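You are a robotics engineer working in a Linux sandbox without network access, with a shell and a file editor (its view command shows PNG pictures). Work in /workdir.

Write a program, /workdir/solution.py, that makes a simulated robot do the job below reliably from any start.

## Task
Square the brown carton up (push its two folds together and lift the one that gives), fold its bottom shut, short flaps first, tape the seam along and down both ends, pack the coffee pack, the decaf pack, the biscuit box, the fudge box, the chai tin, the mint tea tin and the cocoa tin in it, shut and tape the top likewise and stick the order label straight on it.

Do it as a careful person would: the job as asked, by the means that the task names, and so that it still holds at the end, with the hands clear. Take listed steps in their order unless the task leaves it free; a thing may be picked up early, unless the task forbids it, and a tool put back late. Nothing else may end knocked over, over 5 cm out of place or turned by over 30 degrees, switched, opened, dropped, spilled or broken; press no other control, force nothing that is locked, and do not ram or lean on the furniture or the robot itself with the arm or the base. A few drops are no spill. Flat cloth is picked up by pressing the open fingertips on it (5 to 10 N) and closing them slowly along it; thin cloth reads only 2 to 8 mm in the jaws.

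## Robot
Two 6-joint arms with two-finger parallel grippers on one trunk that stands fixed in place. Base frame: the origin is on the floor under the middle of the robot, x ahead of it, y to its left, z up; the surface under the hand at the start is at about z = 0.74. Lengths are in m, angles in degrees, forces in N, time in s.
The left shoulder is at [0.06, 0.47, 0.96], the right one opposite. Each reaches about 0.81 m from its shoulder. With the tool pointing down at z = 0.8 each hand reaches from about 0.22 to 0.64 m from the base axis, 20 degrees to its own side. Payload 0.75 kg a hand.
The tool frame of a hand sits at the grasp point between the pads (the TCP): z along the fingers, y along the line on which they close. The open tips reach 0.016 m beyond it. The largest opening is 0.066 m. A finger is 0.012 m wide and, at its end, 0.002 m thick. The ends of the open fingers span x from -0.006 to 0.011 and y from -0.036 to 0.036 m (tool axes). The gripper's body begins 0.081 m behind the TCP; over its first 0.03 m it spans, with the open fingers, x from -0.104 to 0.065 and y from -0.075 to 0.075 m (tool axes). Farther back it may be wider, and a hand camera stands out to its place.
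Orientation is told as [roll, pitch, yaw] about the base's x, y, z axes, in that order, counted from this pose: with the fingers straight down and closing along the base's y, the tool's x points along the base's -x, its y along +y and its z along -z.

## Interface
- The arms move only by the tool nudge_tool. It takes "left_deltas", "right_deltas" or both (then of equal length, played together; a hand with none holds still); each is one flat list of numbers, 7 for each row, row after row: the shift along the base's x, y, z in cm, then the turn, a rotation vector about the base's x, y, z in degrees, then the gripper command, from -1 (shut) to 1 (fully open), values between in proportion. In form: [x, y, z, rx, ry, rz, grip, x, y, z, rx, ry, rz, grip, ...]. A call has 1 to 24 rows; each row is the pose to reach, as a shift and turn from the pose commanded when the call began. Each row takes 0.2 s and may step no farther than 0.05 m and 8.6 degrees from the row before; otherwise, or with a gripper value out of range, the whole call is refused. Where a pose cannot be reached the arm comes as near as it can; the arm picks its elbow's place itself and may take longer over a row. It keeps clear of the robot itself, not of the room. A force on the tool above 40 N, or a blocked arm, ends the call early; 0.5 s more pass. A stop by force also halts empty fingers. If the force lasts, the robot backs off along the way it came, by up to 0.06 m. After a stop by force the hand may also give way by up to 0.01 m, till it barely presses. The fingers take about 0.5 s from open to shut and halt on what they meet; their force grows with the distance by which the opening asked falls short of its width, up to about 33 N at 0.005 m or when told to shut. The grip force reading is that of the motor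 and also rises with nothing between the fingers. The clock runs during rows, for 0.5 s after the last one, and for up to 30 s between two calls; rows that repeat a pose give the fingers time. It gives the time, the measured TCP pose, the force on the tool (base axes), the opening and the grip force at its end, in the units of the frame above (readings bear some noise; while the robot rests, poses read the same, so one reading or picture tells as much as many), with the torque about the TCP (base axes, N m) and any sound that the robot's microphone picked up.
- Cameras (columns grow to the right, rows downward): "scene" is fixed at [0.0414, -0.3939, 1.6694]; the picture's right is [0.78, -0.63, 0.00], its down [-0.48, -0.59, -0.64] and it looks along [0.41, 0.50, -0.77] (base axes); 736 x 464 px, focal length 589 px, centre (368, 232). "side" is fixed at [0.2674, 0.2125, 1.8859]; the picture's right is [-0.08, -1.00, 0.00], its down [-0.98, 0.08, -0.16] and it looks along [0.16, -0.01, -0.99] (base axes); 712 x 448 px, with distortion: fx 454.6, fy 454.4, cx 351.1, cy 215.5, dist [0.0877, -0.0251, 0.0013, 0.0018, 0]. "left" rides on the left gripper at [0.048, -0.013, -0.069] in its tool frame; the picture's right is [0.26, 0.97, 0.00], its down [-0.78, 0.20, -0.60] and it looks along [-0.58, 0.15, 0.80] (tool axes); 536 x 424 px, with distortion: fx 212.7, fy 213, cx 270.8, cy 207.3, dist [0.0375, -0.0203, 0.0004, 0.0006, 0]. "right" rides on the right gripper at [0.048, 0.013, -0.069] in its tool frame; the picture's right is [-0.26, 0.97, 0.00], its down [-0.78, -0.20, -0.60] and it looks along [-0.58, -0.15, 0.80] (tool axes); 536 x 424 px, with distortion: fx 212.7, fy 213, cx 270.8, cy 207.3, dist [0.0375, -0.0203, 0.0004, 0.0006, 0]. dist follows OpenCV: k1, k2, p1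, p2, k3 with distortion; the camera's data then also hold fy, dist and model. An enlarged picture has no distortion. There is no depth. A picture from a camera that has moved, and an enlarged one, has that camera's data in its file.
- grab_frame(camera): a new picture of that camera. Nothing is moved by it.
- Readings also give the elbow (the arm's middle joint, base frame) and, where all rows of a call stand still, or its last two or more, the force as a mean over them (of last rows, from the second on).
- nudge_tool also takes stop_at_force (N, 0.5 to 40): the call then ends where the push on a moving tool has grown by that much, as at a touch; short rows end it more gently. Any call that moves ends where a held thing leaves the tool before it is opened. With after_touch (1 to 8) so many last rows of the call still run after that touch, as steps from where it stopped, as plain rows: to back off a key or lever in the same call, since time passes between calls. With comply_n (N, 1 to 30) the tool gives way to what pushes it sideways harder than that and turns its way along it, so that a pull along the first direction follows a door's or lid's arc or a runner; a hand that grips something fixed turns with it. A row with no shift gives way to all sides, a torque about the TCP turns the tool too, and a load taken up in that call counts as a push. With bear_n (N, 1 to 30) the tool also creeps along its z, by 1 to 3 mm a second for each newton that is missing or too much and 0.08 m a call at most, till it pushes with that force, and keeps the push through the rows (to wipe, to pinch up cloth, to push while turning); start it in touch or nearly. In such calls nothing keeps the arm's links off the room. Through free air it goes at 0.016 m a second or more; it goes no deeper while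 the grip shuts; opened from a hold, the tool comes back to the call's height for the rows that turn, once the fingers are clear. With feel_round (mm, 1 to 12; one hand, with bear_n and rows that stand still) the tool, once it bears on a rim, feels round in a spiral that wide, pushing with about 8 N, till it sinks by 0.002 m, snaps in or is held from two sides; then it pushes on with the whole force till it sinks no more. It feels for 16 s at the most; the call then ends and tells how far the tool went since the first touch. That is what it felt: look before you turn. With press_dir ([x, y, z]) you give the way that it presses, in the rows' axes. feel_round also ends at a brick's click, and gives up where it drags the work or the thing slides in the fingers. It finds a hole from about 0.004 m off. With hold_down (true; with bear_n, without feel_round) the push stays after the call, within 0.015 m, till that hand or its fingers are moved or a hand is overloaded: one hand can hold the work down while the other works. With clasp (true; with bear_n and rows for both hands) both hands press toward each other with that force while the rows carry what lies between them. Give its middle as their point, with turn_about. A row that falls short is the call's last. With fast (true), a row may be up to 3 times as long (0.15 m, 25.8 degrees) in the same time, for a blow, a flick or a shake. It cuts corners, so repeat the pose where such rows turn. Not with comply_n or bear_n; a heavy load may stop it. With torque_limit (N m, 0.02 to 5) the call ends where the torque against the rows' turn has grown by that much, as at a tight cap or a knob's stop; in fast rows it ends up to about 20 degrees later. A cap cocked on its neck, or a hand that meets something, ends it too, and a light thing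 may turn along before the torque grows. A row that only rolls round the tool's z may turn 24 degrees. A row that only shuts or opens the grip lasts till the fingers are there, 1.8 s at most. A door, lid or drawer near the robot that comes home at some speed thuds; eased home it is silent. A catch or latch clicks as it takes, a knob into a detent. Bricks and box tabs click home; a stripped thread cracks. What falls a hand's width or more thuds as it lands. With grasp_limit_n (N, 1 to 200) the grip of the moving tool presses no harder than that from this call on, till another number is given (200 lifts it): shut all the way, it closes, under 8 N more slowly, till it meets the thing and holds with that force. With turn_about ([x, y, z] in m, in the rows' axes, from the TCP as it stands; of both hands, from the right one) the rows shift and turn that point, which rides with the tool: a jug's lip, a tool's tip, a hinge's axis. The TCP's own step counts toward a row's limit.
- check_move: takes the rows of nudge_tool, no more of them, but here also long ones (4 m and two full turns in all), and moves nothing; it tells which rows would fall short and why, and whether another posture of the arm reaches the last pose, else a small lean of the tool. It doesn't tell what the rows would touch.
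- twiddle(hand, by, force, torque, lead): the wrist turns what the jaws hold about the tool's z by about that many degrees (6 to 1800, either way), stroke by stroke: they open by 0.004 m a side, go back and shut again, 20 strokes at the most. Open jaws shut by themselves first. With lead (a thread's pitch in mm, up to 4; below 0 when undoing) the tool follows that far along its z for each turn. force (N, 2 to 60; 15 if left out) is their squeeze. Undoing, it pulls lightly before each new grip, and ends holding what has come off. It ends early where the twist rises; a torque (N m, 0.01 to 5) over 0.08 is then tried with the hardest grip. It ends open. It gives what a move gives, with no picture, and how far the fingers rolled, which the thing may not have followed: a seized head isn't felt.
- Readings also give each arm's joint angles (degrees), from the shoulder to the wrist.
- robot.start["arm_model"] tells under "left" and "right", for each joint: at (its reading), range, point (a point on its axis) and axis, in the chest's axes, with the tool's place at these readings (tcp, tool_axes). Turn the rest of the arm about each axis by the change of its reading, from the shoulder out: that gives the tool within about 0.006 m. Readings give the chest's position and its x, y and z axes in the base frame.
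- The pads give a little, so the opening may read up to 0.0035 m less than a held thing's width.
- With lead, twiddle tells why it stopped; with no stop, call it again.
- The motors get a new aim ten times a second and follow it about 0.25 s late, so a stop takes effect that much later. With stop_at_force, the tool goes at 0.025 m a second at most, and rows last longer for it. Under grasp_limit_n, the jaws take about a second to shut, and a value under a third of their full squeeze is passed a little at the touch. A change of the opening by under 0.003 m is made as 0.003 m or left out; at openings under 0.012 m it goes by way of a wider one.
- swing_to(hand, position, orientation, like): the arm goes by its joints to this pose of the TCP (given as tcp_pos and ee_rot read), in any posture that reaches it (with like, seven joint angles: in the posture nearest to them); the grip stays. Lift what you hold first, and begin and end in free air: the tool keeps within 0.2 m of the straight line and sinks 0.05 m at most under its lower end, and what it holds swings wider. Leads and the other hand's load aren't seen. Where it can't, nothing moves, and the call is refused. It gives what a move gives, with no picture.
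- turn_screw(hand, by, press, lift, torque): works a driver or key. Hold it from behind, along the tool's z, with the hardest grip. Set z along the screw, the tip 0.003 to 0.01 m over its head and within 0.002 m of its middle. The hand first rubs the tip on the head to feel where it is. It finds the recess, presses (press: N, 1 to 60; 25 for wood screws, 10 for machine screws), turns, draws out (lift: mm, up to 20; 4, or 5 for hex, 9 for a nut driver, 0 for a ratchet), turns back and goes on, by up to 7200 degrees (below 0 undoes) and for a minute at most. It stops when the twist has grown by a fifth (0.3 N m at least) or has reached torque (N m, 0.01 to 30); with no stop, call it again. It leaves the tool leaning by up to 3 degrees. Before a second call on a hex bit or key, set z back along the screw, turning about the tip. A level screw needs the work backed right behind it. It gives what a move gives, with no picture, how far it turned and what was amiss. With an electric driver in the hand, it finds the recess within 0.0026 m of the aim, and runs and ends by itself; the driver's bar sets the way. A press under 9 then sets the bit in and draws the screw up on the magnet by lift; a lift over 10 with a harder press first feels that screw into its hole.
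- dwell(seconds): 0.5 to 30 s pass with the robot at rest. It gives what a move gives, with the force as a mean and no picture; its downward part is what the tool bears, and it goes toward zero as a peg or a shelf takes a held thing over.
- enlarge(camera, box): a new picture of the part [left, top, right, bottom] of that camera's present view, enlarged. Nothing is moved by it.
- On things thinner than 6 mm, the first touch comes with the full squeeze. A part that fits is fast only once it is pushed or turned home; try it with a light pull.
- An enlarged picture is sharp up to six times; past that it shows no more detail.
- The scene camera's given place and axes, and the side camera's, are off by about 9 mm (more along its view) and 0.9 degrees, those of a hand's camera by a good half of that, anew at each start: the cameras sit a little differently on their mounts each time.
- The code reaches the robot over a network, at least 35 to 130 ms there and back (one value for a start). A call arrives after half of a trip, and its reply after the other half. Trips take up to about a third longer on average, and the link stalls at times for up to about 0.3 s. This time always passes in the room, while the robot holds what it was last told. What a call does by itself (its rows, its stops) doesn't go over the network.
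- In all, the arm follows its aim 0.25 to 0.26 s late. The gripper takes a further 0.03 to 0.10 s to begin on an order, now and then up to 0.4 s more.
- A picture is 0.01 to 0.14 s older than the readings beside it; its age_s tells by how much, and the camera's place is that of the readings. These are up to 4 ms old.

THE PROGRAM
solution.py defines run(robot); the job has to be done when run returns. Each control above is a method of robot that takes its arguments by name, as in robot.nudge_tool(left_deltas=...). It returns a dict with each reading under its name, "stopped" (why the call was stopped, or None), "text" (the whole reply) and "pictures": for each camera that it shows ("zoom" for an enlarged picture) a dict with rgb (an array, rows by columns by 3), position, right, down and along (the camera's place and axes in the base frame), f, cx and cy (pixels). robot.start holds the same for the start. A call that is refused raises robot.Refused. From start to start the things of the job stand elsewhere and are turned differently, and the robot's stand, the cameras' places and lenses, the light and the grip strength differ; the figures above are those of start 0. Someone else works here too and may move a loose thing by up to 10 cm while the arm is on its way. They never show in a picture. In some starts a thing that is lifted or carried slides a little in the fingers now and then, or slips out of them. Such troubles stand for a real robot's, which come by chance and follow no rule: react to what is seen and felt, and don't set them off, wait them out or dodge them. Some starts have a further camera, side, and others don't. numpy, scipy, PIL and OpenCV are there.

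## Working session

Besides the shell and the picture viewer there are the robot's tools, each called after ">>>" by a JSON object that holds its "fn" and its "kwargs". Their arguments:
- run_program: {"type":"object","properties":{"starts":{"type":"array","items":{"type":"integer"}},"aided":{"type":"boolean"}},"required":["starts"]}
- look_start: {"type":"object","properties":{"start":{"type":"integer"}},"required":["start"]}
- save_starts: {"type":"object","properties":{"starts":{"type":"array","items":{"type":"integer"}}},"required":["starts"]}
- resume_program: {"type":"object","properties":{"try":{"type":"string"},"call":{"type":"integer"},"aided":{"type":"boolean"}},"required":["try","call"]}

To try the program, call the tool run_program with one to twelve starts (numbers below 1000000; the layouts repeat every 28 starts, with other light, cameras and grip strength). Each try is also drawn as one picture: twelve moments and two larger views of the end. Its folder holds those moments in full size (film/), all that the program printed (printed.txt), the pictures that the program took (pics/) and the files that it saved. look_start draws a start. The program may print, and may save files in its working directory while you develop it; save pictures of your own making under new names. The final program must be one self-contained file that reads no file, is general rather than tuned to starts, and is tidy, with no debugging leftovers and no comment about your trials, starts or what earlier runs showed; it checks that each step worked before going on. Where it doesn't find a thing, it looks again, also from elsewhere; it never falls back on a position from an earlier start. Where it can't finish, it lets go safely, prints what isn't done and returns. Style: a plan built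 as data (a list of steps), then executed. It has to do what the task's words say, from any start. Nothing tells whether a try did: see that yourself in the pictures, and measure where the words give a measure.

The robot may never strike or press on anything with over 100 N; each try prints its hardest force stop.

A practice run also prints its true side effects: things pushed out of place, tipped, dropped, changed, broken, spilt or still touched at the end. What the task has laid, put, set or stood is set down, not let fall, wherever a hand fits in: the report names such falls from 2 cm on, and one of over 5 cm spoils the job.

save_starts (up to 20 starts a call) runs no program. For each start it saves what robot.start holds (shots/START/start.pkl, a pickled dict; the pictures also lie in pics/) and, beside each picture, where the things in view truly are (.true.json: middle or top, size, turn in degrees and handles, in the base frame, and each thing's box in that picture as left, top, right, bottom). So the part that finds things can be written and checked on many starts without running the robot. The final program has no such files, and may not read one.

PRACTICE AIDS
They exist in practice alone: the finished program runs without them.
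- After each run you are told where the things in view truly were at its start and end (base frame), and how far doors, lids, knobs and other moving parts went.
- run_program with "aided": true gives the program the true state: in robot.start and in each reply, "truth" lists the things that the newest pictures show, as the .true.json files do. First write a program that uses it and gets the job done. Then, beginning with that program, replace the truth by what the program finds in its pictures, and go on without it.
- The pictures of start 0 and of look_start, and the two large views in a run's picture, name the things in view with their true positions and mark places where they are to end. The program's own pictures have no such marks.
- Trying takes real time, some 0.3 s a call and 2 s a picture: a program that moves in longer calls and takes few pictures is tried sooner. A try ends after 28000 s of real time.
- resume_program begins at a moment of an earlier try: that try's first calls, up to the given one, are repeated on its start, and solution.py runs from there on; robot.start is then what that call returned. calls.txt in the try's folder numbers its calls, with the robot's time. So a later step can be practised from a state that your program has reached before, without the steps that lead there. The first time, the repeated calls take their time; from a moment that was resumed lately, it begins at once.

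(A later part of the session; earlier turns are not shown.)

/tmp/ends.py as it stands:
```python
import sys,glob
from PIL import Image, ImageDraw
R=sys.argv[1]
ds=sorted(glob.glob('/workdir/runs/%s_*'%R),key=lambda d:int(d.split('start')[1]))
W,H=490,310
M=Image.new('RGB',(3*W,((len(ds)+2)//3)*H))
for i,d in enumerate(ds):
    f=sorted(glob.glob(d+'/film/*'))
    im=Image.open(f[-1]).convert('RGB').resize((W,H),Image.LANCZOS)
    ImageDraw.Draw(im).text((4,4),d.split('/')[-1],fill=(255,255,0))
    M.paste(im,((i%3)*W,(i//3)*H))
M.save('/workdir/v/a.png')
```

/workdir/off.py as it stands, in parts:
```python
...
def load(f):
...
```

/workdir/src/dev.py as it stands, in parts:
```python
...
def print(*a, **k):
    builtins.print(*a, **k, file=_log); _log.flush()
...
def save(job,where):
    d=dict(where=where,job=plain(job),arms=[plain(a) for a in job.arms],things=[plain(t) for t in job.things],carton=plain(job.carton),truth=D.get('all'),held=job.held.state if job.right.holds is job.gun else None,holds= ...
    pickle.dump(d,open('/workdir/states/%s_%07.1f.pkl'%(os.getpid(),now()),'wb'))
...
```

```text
truly, at the start (base frame, m): brown carton middle [0.418, -0.034, 0.742], turned -79.0 degrees; coffee pack middle [0.285, 0.146, 0.757], turned 89.0 degrees; brown carton inside top [0.374, -0.043, 0.828], turned -79.0 degrees; decaf pack middle [0.39, 0.183, 0.757], turned -79.0 degrees; biscuit box middle [0.471, 0.26, 0.755], turned 81.0 degrees; fudge box middle [0.604, 0.096, 0.754], turned 144.0 degrees; chai tin middle [0.384, 0.355, 0.758], turned -137.0 degrees; mint tea tin middle [0.649, 0.235, 0.758], turned -156.0 degrees; cocoa tin middle [0.554, 0.424, 0.758], turned -26.0 degrees; order label middle [0.747, -0.357, 0.815], turned -70.0 degrees; brown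 carton left bottom flap middle [0.323, -0.017, 0.749], turned to 0.0 degrees (shut 90.0, open 0.0); brown carton front bottom flap middle [0.326, -0.052, 0.742], turned to 0.0 degrees (shut 90.0, open 0.0); brown carton left wall middle [0.411, 0.001, 0.749], turned to 2.0 degrees (shut 90.0, open 0.0); brown carton back bottom flap middle [0.36, -0.219, 0.752], turned to 0.0 degrees (shut 90.0, open 0.0); brown carton left top flap middle [0.499, 0.018, 0.749], turned to 0.0 degrees (shut 90.0, open 0.0); brown carton back wall middle [0.452, -0.2, 0.752], turned to 178.0 degrees (shut 90.0, open 0.0)
truly, at the end (base frame, m): brown carton middle [0.425, 0.033, 0.792], turned -20.0 degrees; coffee pack middle [0.369, 0.026, 0.764], turned -20.0 degrees; brown carton inside top [0.396, -0.049, 0.748], turned -20.0 degrees; decaf pack middle [0.472, -0.013, 0.764], turned -21.0 degrees; biscuit box middle [0.329, -0.091, 0.762], turned -20.0 degrees; fudge box middle [0.433, -0.128, 0.761], turned 160.0 degrees; chai tin middle [0.46, -0.074, 0.765], turned -110.0 degrees; mint tea tin middle [0.403, -0.053, 0.761], turned 160.0 degrees; cocoa tin middle [0.35, -0.035, 0.765], turned -20.0 degrees; order label middle [0.387, -0.089, 0.845], turned -110.0 degrees; brown carton back top flap middle [0.386, -0.092, 0.843], turned to 90.2 degrees (shut 90.0, open 0.0); brown carton front top flap middle [0.411, -0.008, 0.843], turned to 90.2 degrees (shut 90.0, open 0.0); brown carton left top flap middle [0.325, -0.021, 0.839], turned to 90.0 degrees (shut 90.0, open 0.0); brown carton back wall middle [0.371, -0.132, 0.792], turned to 92.1 degrees (shut 90.0, open 0.0); brown carton right top flap middle [0.472, -0.078, 0.839], turned to 90.0 degrees (shut 90.0, open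 0.0); brown carton left wall middle [0.284, -0.008, 0.792], turned to 87.9 degrees (shut 90.0, open 0.0)
truly, parts that move: brown carton left bottom flap turns from 90 (shut) to 0 (open) degrees: 0 at the start, 0 to 155 on the way, 89.7 at the end; brown carton front bottom flap turns from 90 (shut) to 0 (open) degrees: 0 at the start, 0 to 90.4 on the way, 90 at the end; brown carton left wall turns from 90 (shut) to 0 (open) degrees: 2 at the start, 2 to 135 on the way, 87.9 at the end; brown carton back bottom flap turns from 90 (shut) to 0 (open) degrees: 0 at the start, -0.6 to 90.4 on the way, 90 at the end; brown carton left top flap turns from 90 (shut) to 0 (open) degrees: 0 at the start, 0 to 129.5 on the way, 90 at the end; brown carton back wall turns from 90 (shut) to 0 (open) degrees: 178 at the start, 45 to 178 on the way, 92.1 at the end; brown carton front top flap turns from 90 (shut) to 0 (open) degrees: 0 at the start, -0.9 to 90.3 on the way, 90.2 at the end; brown carton back top flap turns from 90 (shut) to 0 (open) degrees: 0 at the start, 0 to 90.3 on the way, 90.2 at the end
pack the coffee pack: stopped in row 4 (left hand): the held thing left the tool; the commanded pose is now the measured one
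Done.

start 159: the program ran to its end; ended at 1125 s after 753 calls; force stops 0; side effects: none; picture: runs/221_start159/film.png
truly, at the start (base frame, m): brown carton middle [0.449, -0.04, 0.742], turned -106.0 degrees; coffee pack middle [0.348, 0.257, 0.757], turned 99.0 degrees; brown carton inside top [0.406, -0.027, 0.828], turned -106.0 degrees; decaf pack middle [0.432, 0.147, 0.757], turned 178.0 degrees; biscuit box middle [0.577, 0.4, 0.755], turned -178.0 degrees; fudge box middle [0.565, 0.228, 0.754], turned 21.0 degrees; chai tin middle [0.408, 0.423, 0.758], turned -179.0 degrees; mint tea tin middle [0.508, 0.302, 0.758], turned 179.0 degrees; cocoa tin middle [0.629, 0.105, 0.758], turned -40.0 degrees; order label middle [0.678, -0.325, 0.815], turned -85.0 degrees; brown carton back bottom flap middle [0.312, -0.177, 0.752], turned to 0.0 degrees (shut 90.0, open 0.0); brown carton front bottom flap middle [0.358, -0.014, 0.742], turned to 0.0 degrees (shut 90.0, open 0.0); brown carton left bottom flap middle [0.372, 0.019, 0.749], turned to 0.0 degrees (shut 90.0, open 0.0); brown carton right bottom flap middle [0.306, -0.212, 0.745], turned to -0.0 degrees (shut 90.0, open 0.0); brown carton back wall middle [0.402, -0.203, 0.752], turned to 178.0 degrees (shut 90.0, open 0.0); brown carton left wall middle [0.458, -0.006, 0.749], turned to 2.0 degrees (shut 90.0, open 0.0)
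truly, at the end (base frame, m): brown carton middle [0.423, 0.028, 0.792], turned -22.0 degrees; coffee pack middle [0.37, 0.021, 0.764], turned 159.0 degrees; brown carton inside top [0.391, -0.053, 0.748], turned -22.0 degrees; decaf pack middle [0.473, -0.02, 0.764], turned 158.0 degrees; biscuit box middle [0.328, -0.095, 0.762], turned 158.0 degrees; fudge box middle [0.429, -0.135, 0.761], turned -22.0 degrees; chai tin middle [0.459, -0.085, 0.765], turned 69.0 degrees; mint tea tin middle [0.397, -0.059, 0.761], turned 159.0 degrees; cocoa tin middle [0.345, -0.037, 0.765], turned 159.0 degrees; order label middle [0.378, -0.094, 0.845], turned -112.0 degrees; brown carton back top flap middle [0.38, -0.095, 0.843], turned to 90.2 degrees (shut 90.0, open 0.0); brown carton front top flap middle [0.407, -0.012, 0.843], turned to 90.2 degrees (shut 90.0, open 0.0); brown carton right top flap middle [0.466, -0.084, 0.839], turned to 90.0 degrees (shut 90.0, open 0.0); brown carton left top flap middle [0.321, -0.024, 0.839], turned to 90.0 degrees (shut 90.0, open 0.0); brown carton back wall middle [0.364, -0.136, 0.792], turned to 91.9 degrees (shut 90.0, open 0.0); red tape gun middle [0.41, -0.477, 0.769], turned 10.0 degrees
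truly, parts that move: brown carton back bottom flap turns from 90 (shut) to 0 (open) degrees: 0 at the start, -0.3 to 90.4 on the way, 90 at the end; brown carton front bottom flap turns from 90 (shut) to 0 (open) degrees: 0 at the start, 0 to 90.4 on the way, 90 at the end; brown carton left bottom flap turns from 90 (shut) to 0 (open) degrees: 0 at the start, 0 to 155 on the way, 89.7 at the end; brown carton right bottom flap turns from 90 (shut) to 0 (open) degrees: -0 at the start, -0 to 152.7 on the way, 89.7 at the end; brown carton back wall turns from 90 (shut) to 0 (open) degrees: 178 at the start, 45 to 178 on the way, 91.9 at the end; brown carton left wall turns from 90 (shut) to 0 (open) degrees: 2 at the start, 2 to 135 on the way, 88.1 at the end; brown carton left top flap turns from 90 (shut) to 0 (open) degrees: 0 at the start, 0 to 129.5 on the way, 90 at the end; brown carton front top flap turns from 90 (shut) to 0 (open) degrees: 0 at the start, 0 to 90.3 on the way, 90.2 at the end
pack the fudge box: stopped in row 6 (left hand): the held thing left the tool; the commanded pose is now the measured one
Done.

start 160: the program ran to its end; ended at 1137 s after 721 calls; force stops 0; side effects: none; picture: runs/221_start160/film.png
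truly, at the start (base frame, m): brown carton middle [0.485, 0.017, 0.742], turned -88.0 degrees; coffee pack middle [0.342, 0.201, 0.757], turned -10.0 degrees; brown carton inside top [0.44, 0.015, 0.828], turned -88.0 degrees; decaf pack middle [0.713, 0.338, 0.757], turned 92.0 degrees; biscuit box middle [0.483, 0.23, 0.755], turned 63.0 degrees; fudge box middle [0.613, 0.396, 0.754], turned 22.0 degrees; chai tin middle [0.601, 0.182, 0.758], turned -111.0 degrees; mint tea tin middle [0.48, 0.399, 0.758], turned -132.0 degrees; cocoa tin middle [0.625, 0.289, 0.758], turned 160.0 degrees; order label middle [0.746, -0.307, 0.815], turned -80.0 degrees; brown carton front bottom flap middle [0.391, 0.013, 0.742], turned to 0.0 degrees (shut 90.0, open 0.0); brown carton left bottom flap middle [0.393, 0.049, 0.749], turned to 0.0 degrees (shut 90.0, open 0.0); brown carton back bottom flap middle [0.398, -0.156, 0.752], turned to 0.0 degrees (shut 90.0, open 0.0); brown carton left wall middle [0.483, 0.052, 0.749], turned to 2.0 degrees (shut 90.0, open 0.0); brown carton back wall middle [0.491, -0.152, 0.752], turned to 178.0 degrees (shut 90.0, open 0.0); brown carton left top flap middle [0.573, 0.056, 0.749], turned to 0.0 degrees (shut 90.0, open 0.0)
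truly, at the end (base frame, m): brown carton middle [0.416, 0.024, 0.792], turned -21.0 degrees; coffee pack middle [0.362, 0.017, 0.764], turned -21.0 degrees; decaf pack middle [0.467, -0.023, 0.764], turned 159.0 degrees; biscuit box middle [0.314, -0.096, 0.762], turned -21.0 degrees; fudge box middle [0.419, -0.137, 0.761], turned -21.0 degrees; chai tin middle [0.454, -0.086, 0.765], turned -111.0 degrees; cocoa tin middle [0.337, -0.04, 0.765], turned 159.0 degrees; order label middle [0.371, -0.094, 0.845], turned -112.0 degrees; brown carton back top flap middle [0.373, -0.099, 0.843], turned to 90.2 degrees (shut 90.0, open 0.0); brown carton front top flap middle [0.401, -0.016, 0.843], turned to 90.2 degrees (shut 90.0, open 0.0); brown carton right top flap middle [0.46, -0.087, 0.839], turned to 90.0 degrees (shut 90.0, open 0.0); brown carton back wall middle [0.357, -0.139, 0.792], turned to 91.3 degrees (shut 90.0, open 0.0); brown carton left top flap middle [0.314, -0.028, 0.839], turned to 90.0 degrees (shut 90.0, open 0.0); red tape gun middle [0.462, -0.424, 0.769], turned 10.0 degrees; brown carton right wall middle [0.5, -0.102, 0.792], turned to 88.7 degrees (shut 90.0, open 0.0); brown carton left wall middle [0.273, -0.013, 0.792], turned to 88.7 degrees (shut 90.0, open 0.0)
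truly, parts that move: brown carton front bottom flap turns from 90 (shut) to 0 (open) degrees: 0 at the start, 0 to 90.4 on the way, 90 at the end; brown carton left bottom flap turns from 90 (shut) to 0 (open) degrees: 0 at the start, 0 to 153.4 on the way, 89.7 at the end; brown carton back bottom flap turns from 90 (shut) to 0 (open) degrees: 0 at the start, -1 to 90.4 on the way, 90 at the end; brown carton left wall turns from 90 (shut) to 0 (open) degrees: 2 at the start, 2 to 135 on the way, 88.7 at the end; brown carton back wall turns from 90 (shut) to 0 (open) degrees: 178 at the start, 45 to 178 on the way, 91.3 at the end; brown carton left top flap turns from 90 (shut) to 0 (open) degrees: 0 at the start, 0 to 129.5 on the way, 90 at the end; brown carton front top flap turns from 90 (shut) to 0 (open) degrees: 0 at the start, 0 to 90.3 on the way, 90.2 at the end; brown carton back top flap turns from 90 (shut) to 0 (open) degrees: 0 at the start, -0.3 to 90.3 on the way, 90.2 at the end
Done.
```

```bash
cd /workdir; ./py /tmp/ends.py 221; cp v/a.png v/ends221.png; ./py /tmp/tails.py 221 0 12; cp v/a.png v/tails221.png
```

```text
(690, 1788) [3, 2, 2, 2, 3, 2, 3, 2, 2, 2, 2, 3]
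```

View /workdir/v/ends221.png

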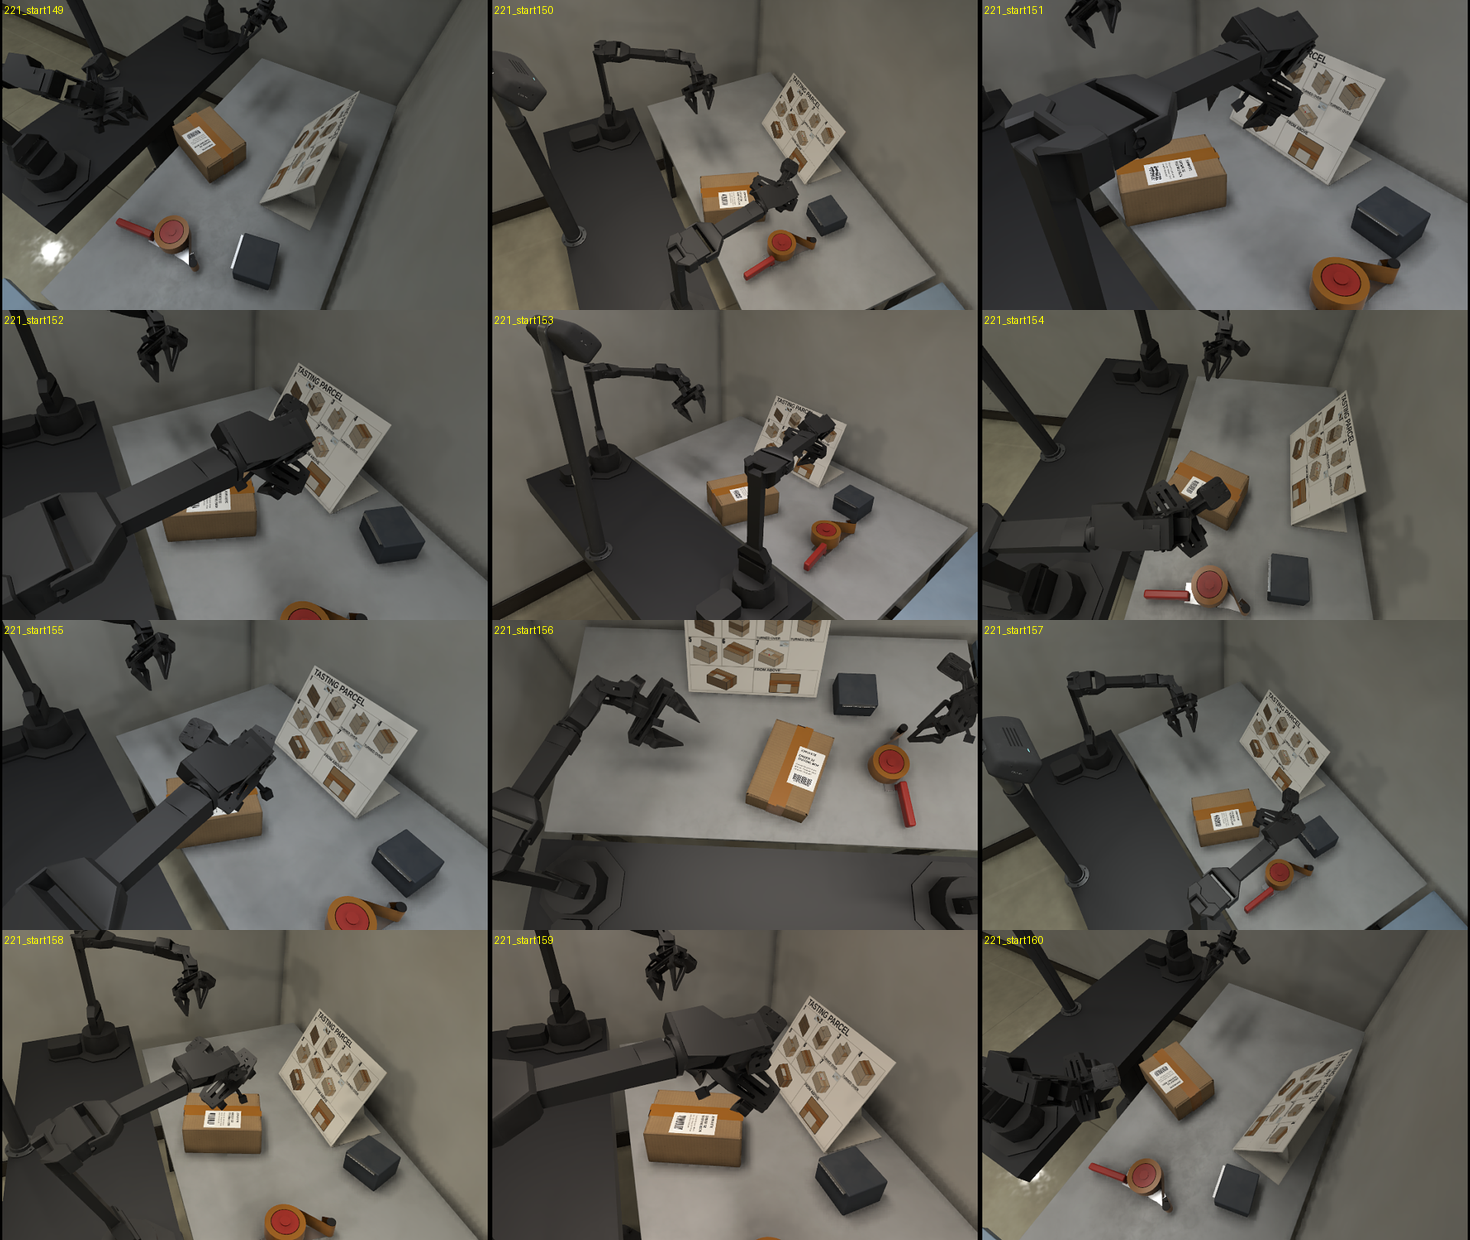

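View /workdir/v/tails221.png

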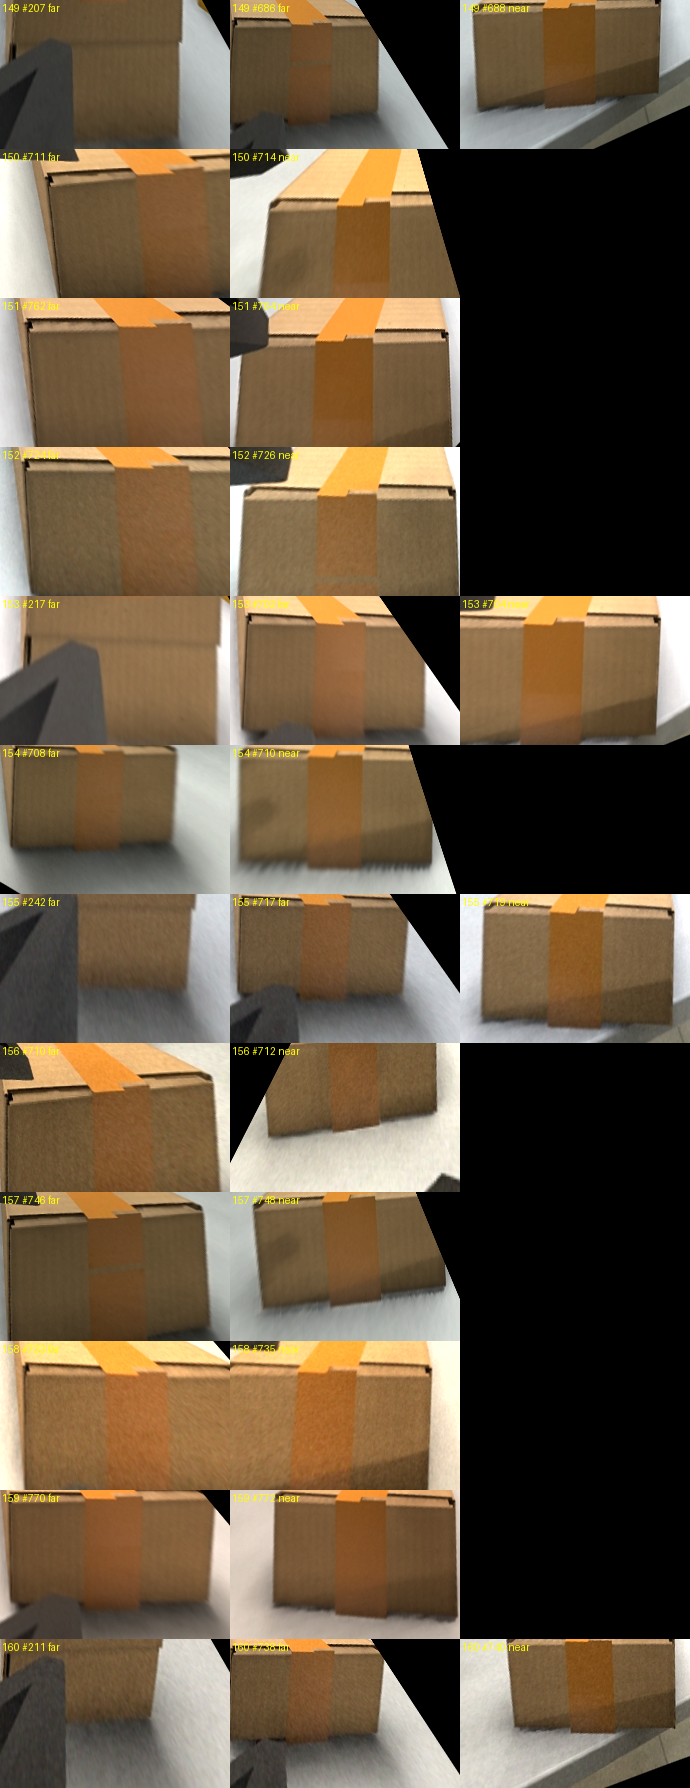

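```bash
cd /workdir; cat > /tmp/m.py <<'E'
import glob,json,numpy as np
from PIL import Image, ImageDraw
rows=[]
for s in (155,160):
    d='/workdir/runs/221_start%d/pics/'%s
    fs=sorted(glob.glob(d+'*.json'),key=lambda f:int(f.split('/')[-1].split('_')[0]))
    over=[]
    for f in fs:
        j=json.load(open(f)); p=np.array(j['position'])
        if 'left' in f and np.hypot(p[0]-0.39,p[1]+0.05)<0.16 and p[2]>1.0: over.append(f)
    n=lambda f:int(f.split('/')[-1].split('_')[0])
    pick=[f for f in over if 500<n(f)<640][-7:]
    print(s,[n(f) for f in over])
    rows.append(pick+[fs[-1]])
M=Image.new('RGB',(4*430,4*340))
for r,row in enumerate(rows):
    for i,f in enumerate(row):
        im=Image.open(f[:-4]+'png').convert('RGB').resize((430,340)).point(lambda v:min(255,int(v*1.4))); ImageDraw.Draw(im).text((3,3),f[23:-5],fill=(255,255,0)); M.paste(im,((i%4)*430,(2*r+i//4)*340))
M.save('/workdir/v/a.png')
E
./py /tmp/m.py; cmp solution.py old/final_v6.py && cmp solution.py runs/221_start160/solution.py && echo same
```

```text
155 [95, 111, 130, 148, 236, 268, 274, 289, 318, 320, 351, 353, 382, 384, 417, 458, 460, 503, 505, 549, 551, 553, 567, 585, 593, 607, 621, 629, 711]
160 [74, 92, 110, 204, 239, 245, 259, 288, 290, 359, 361, 390, 392, 421, 423, 470, 472, 516, 519, 577, 580, 582, 596, 613, 622, 635, 650, 657, 732]
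same
```

View /workdir/v/a.png

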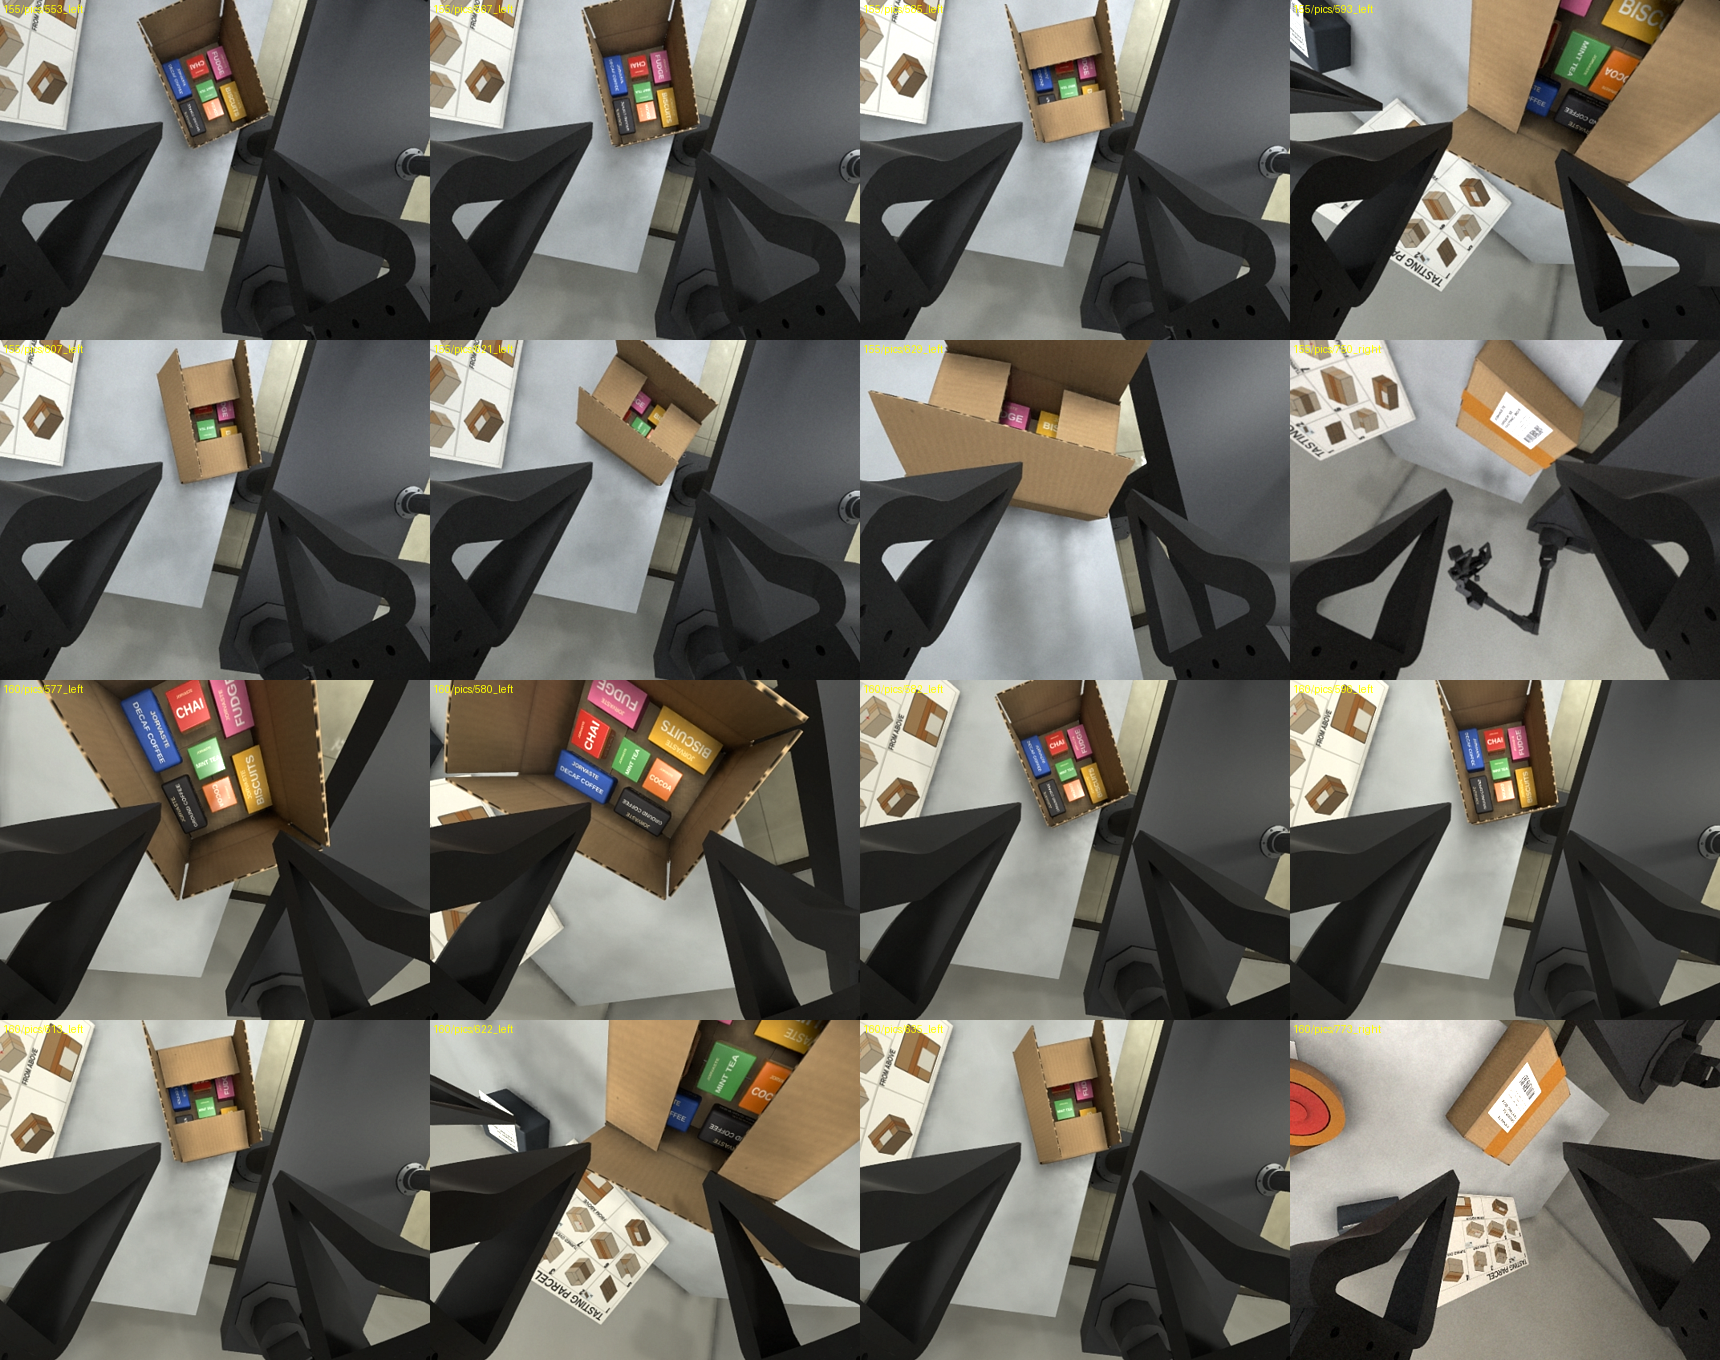

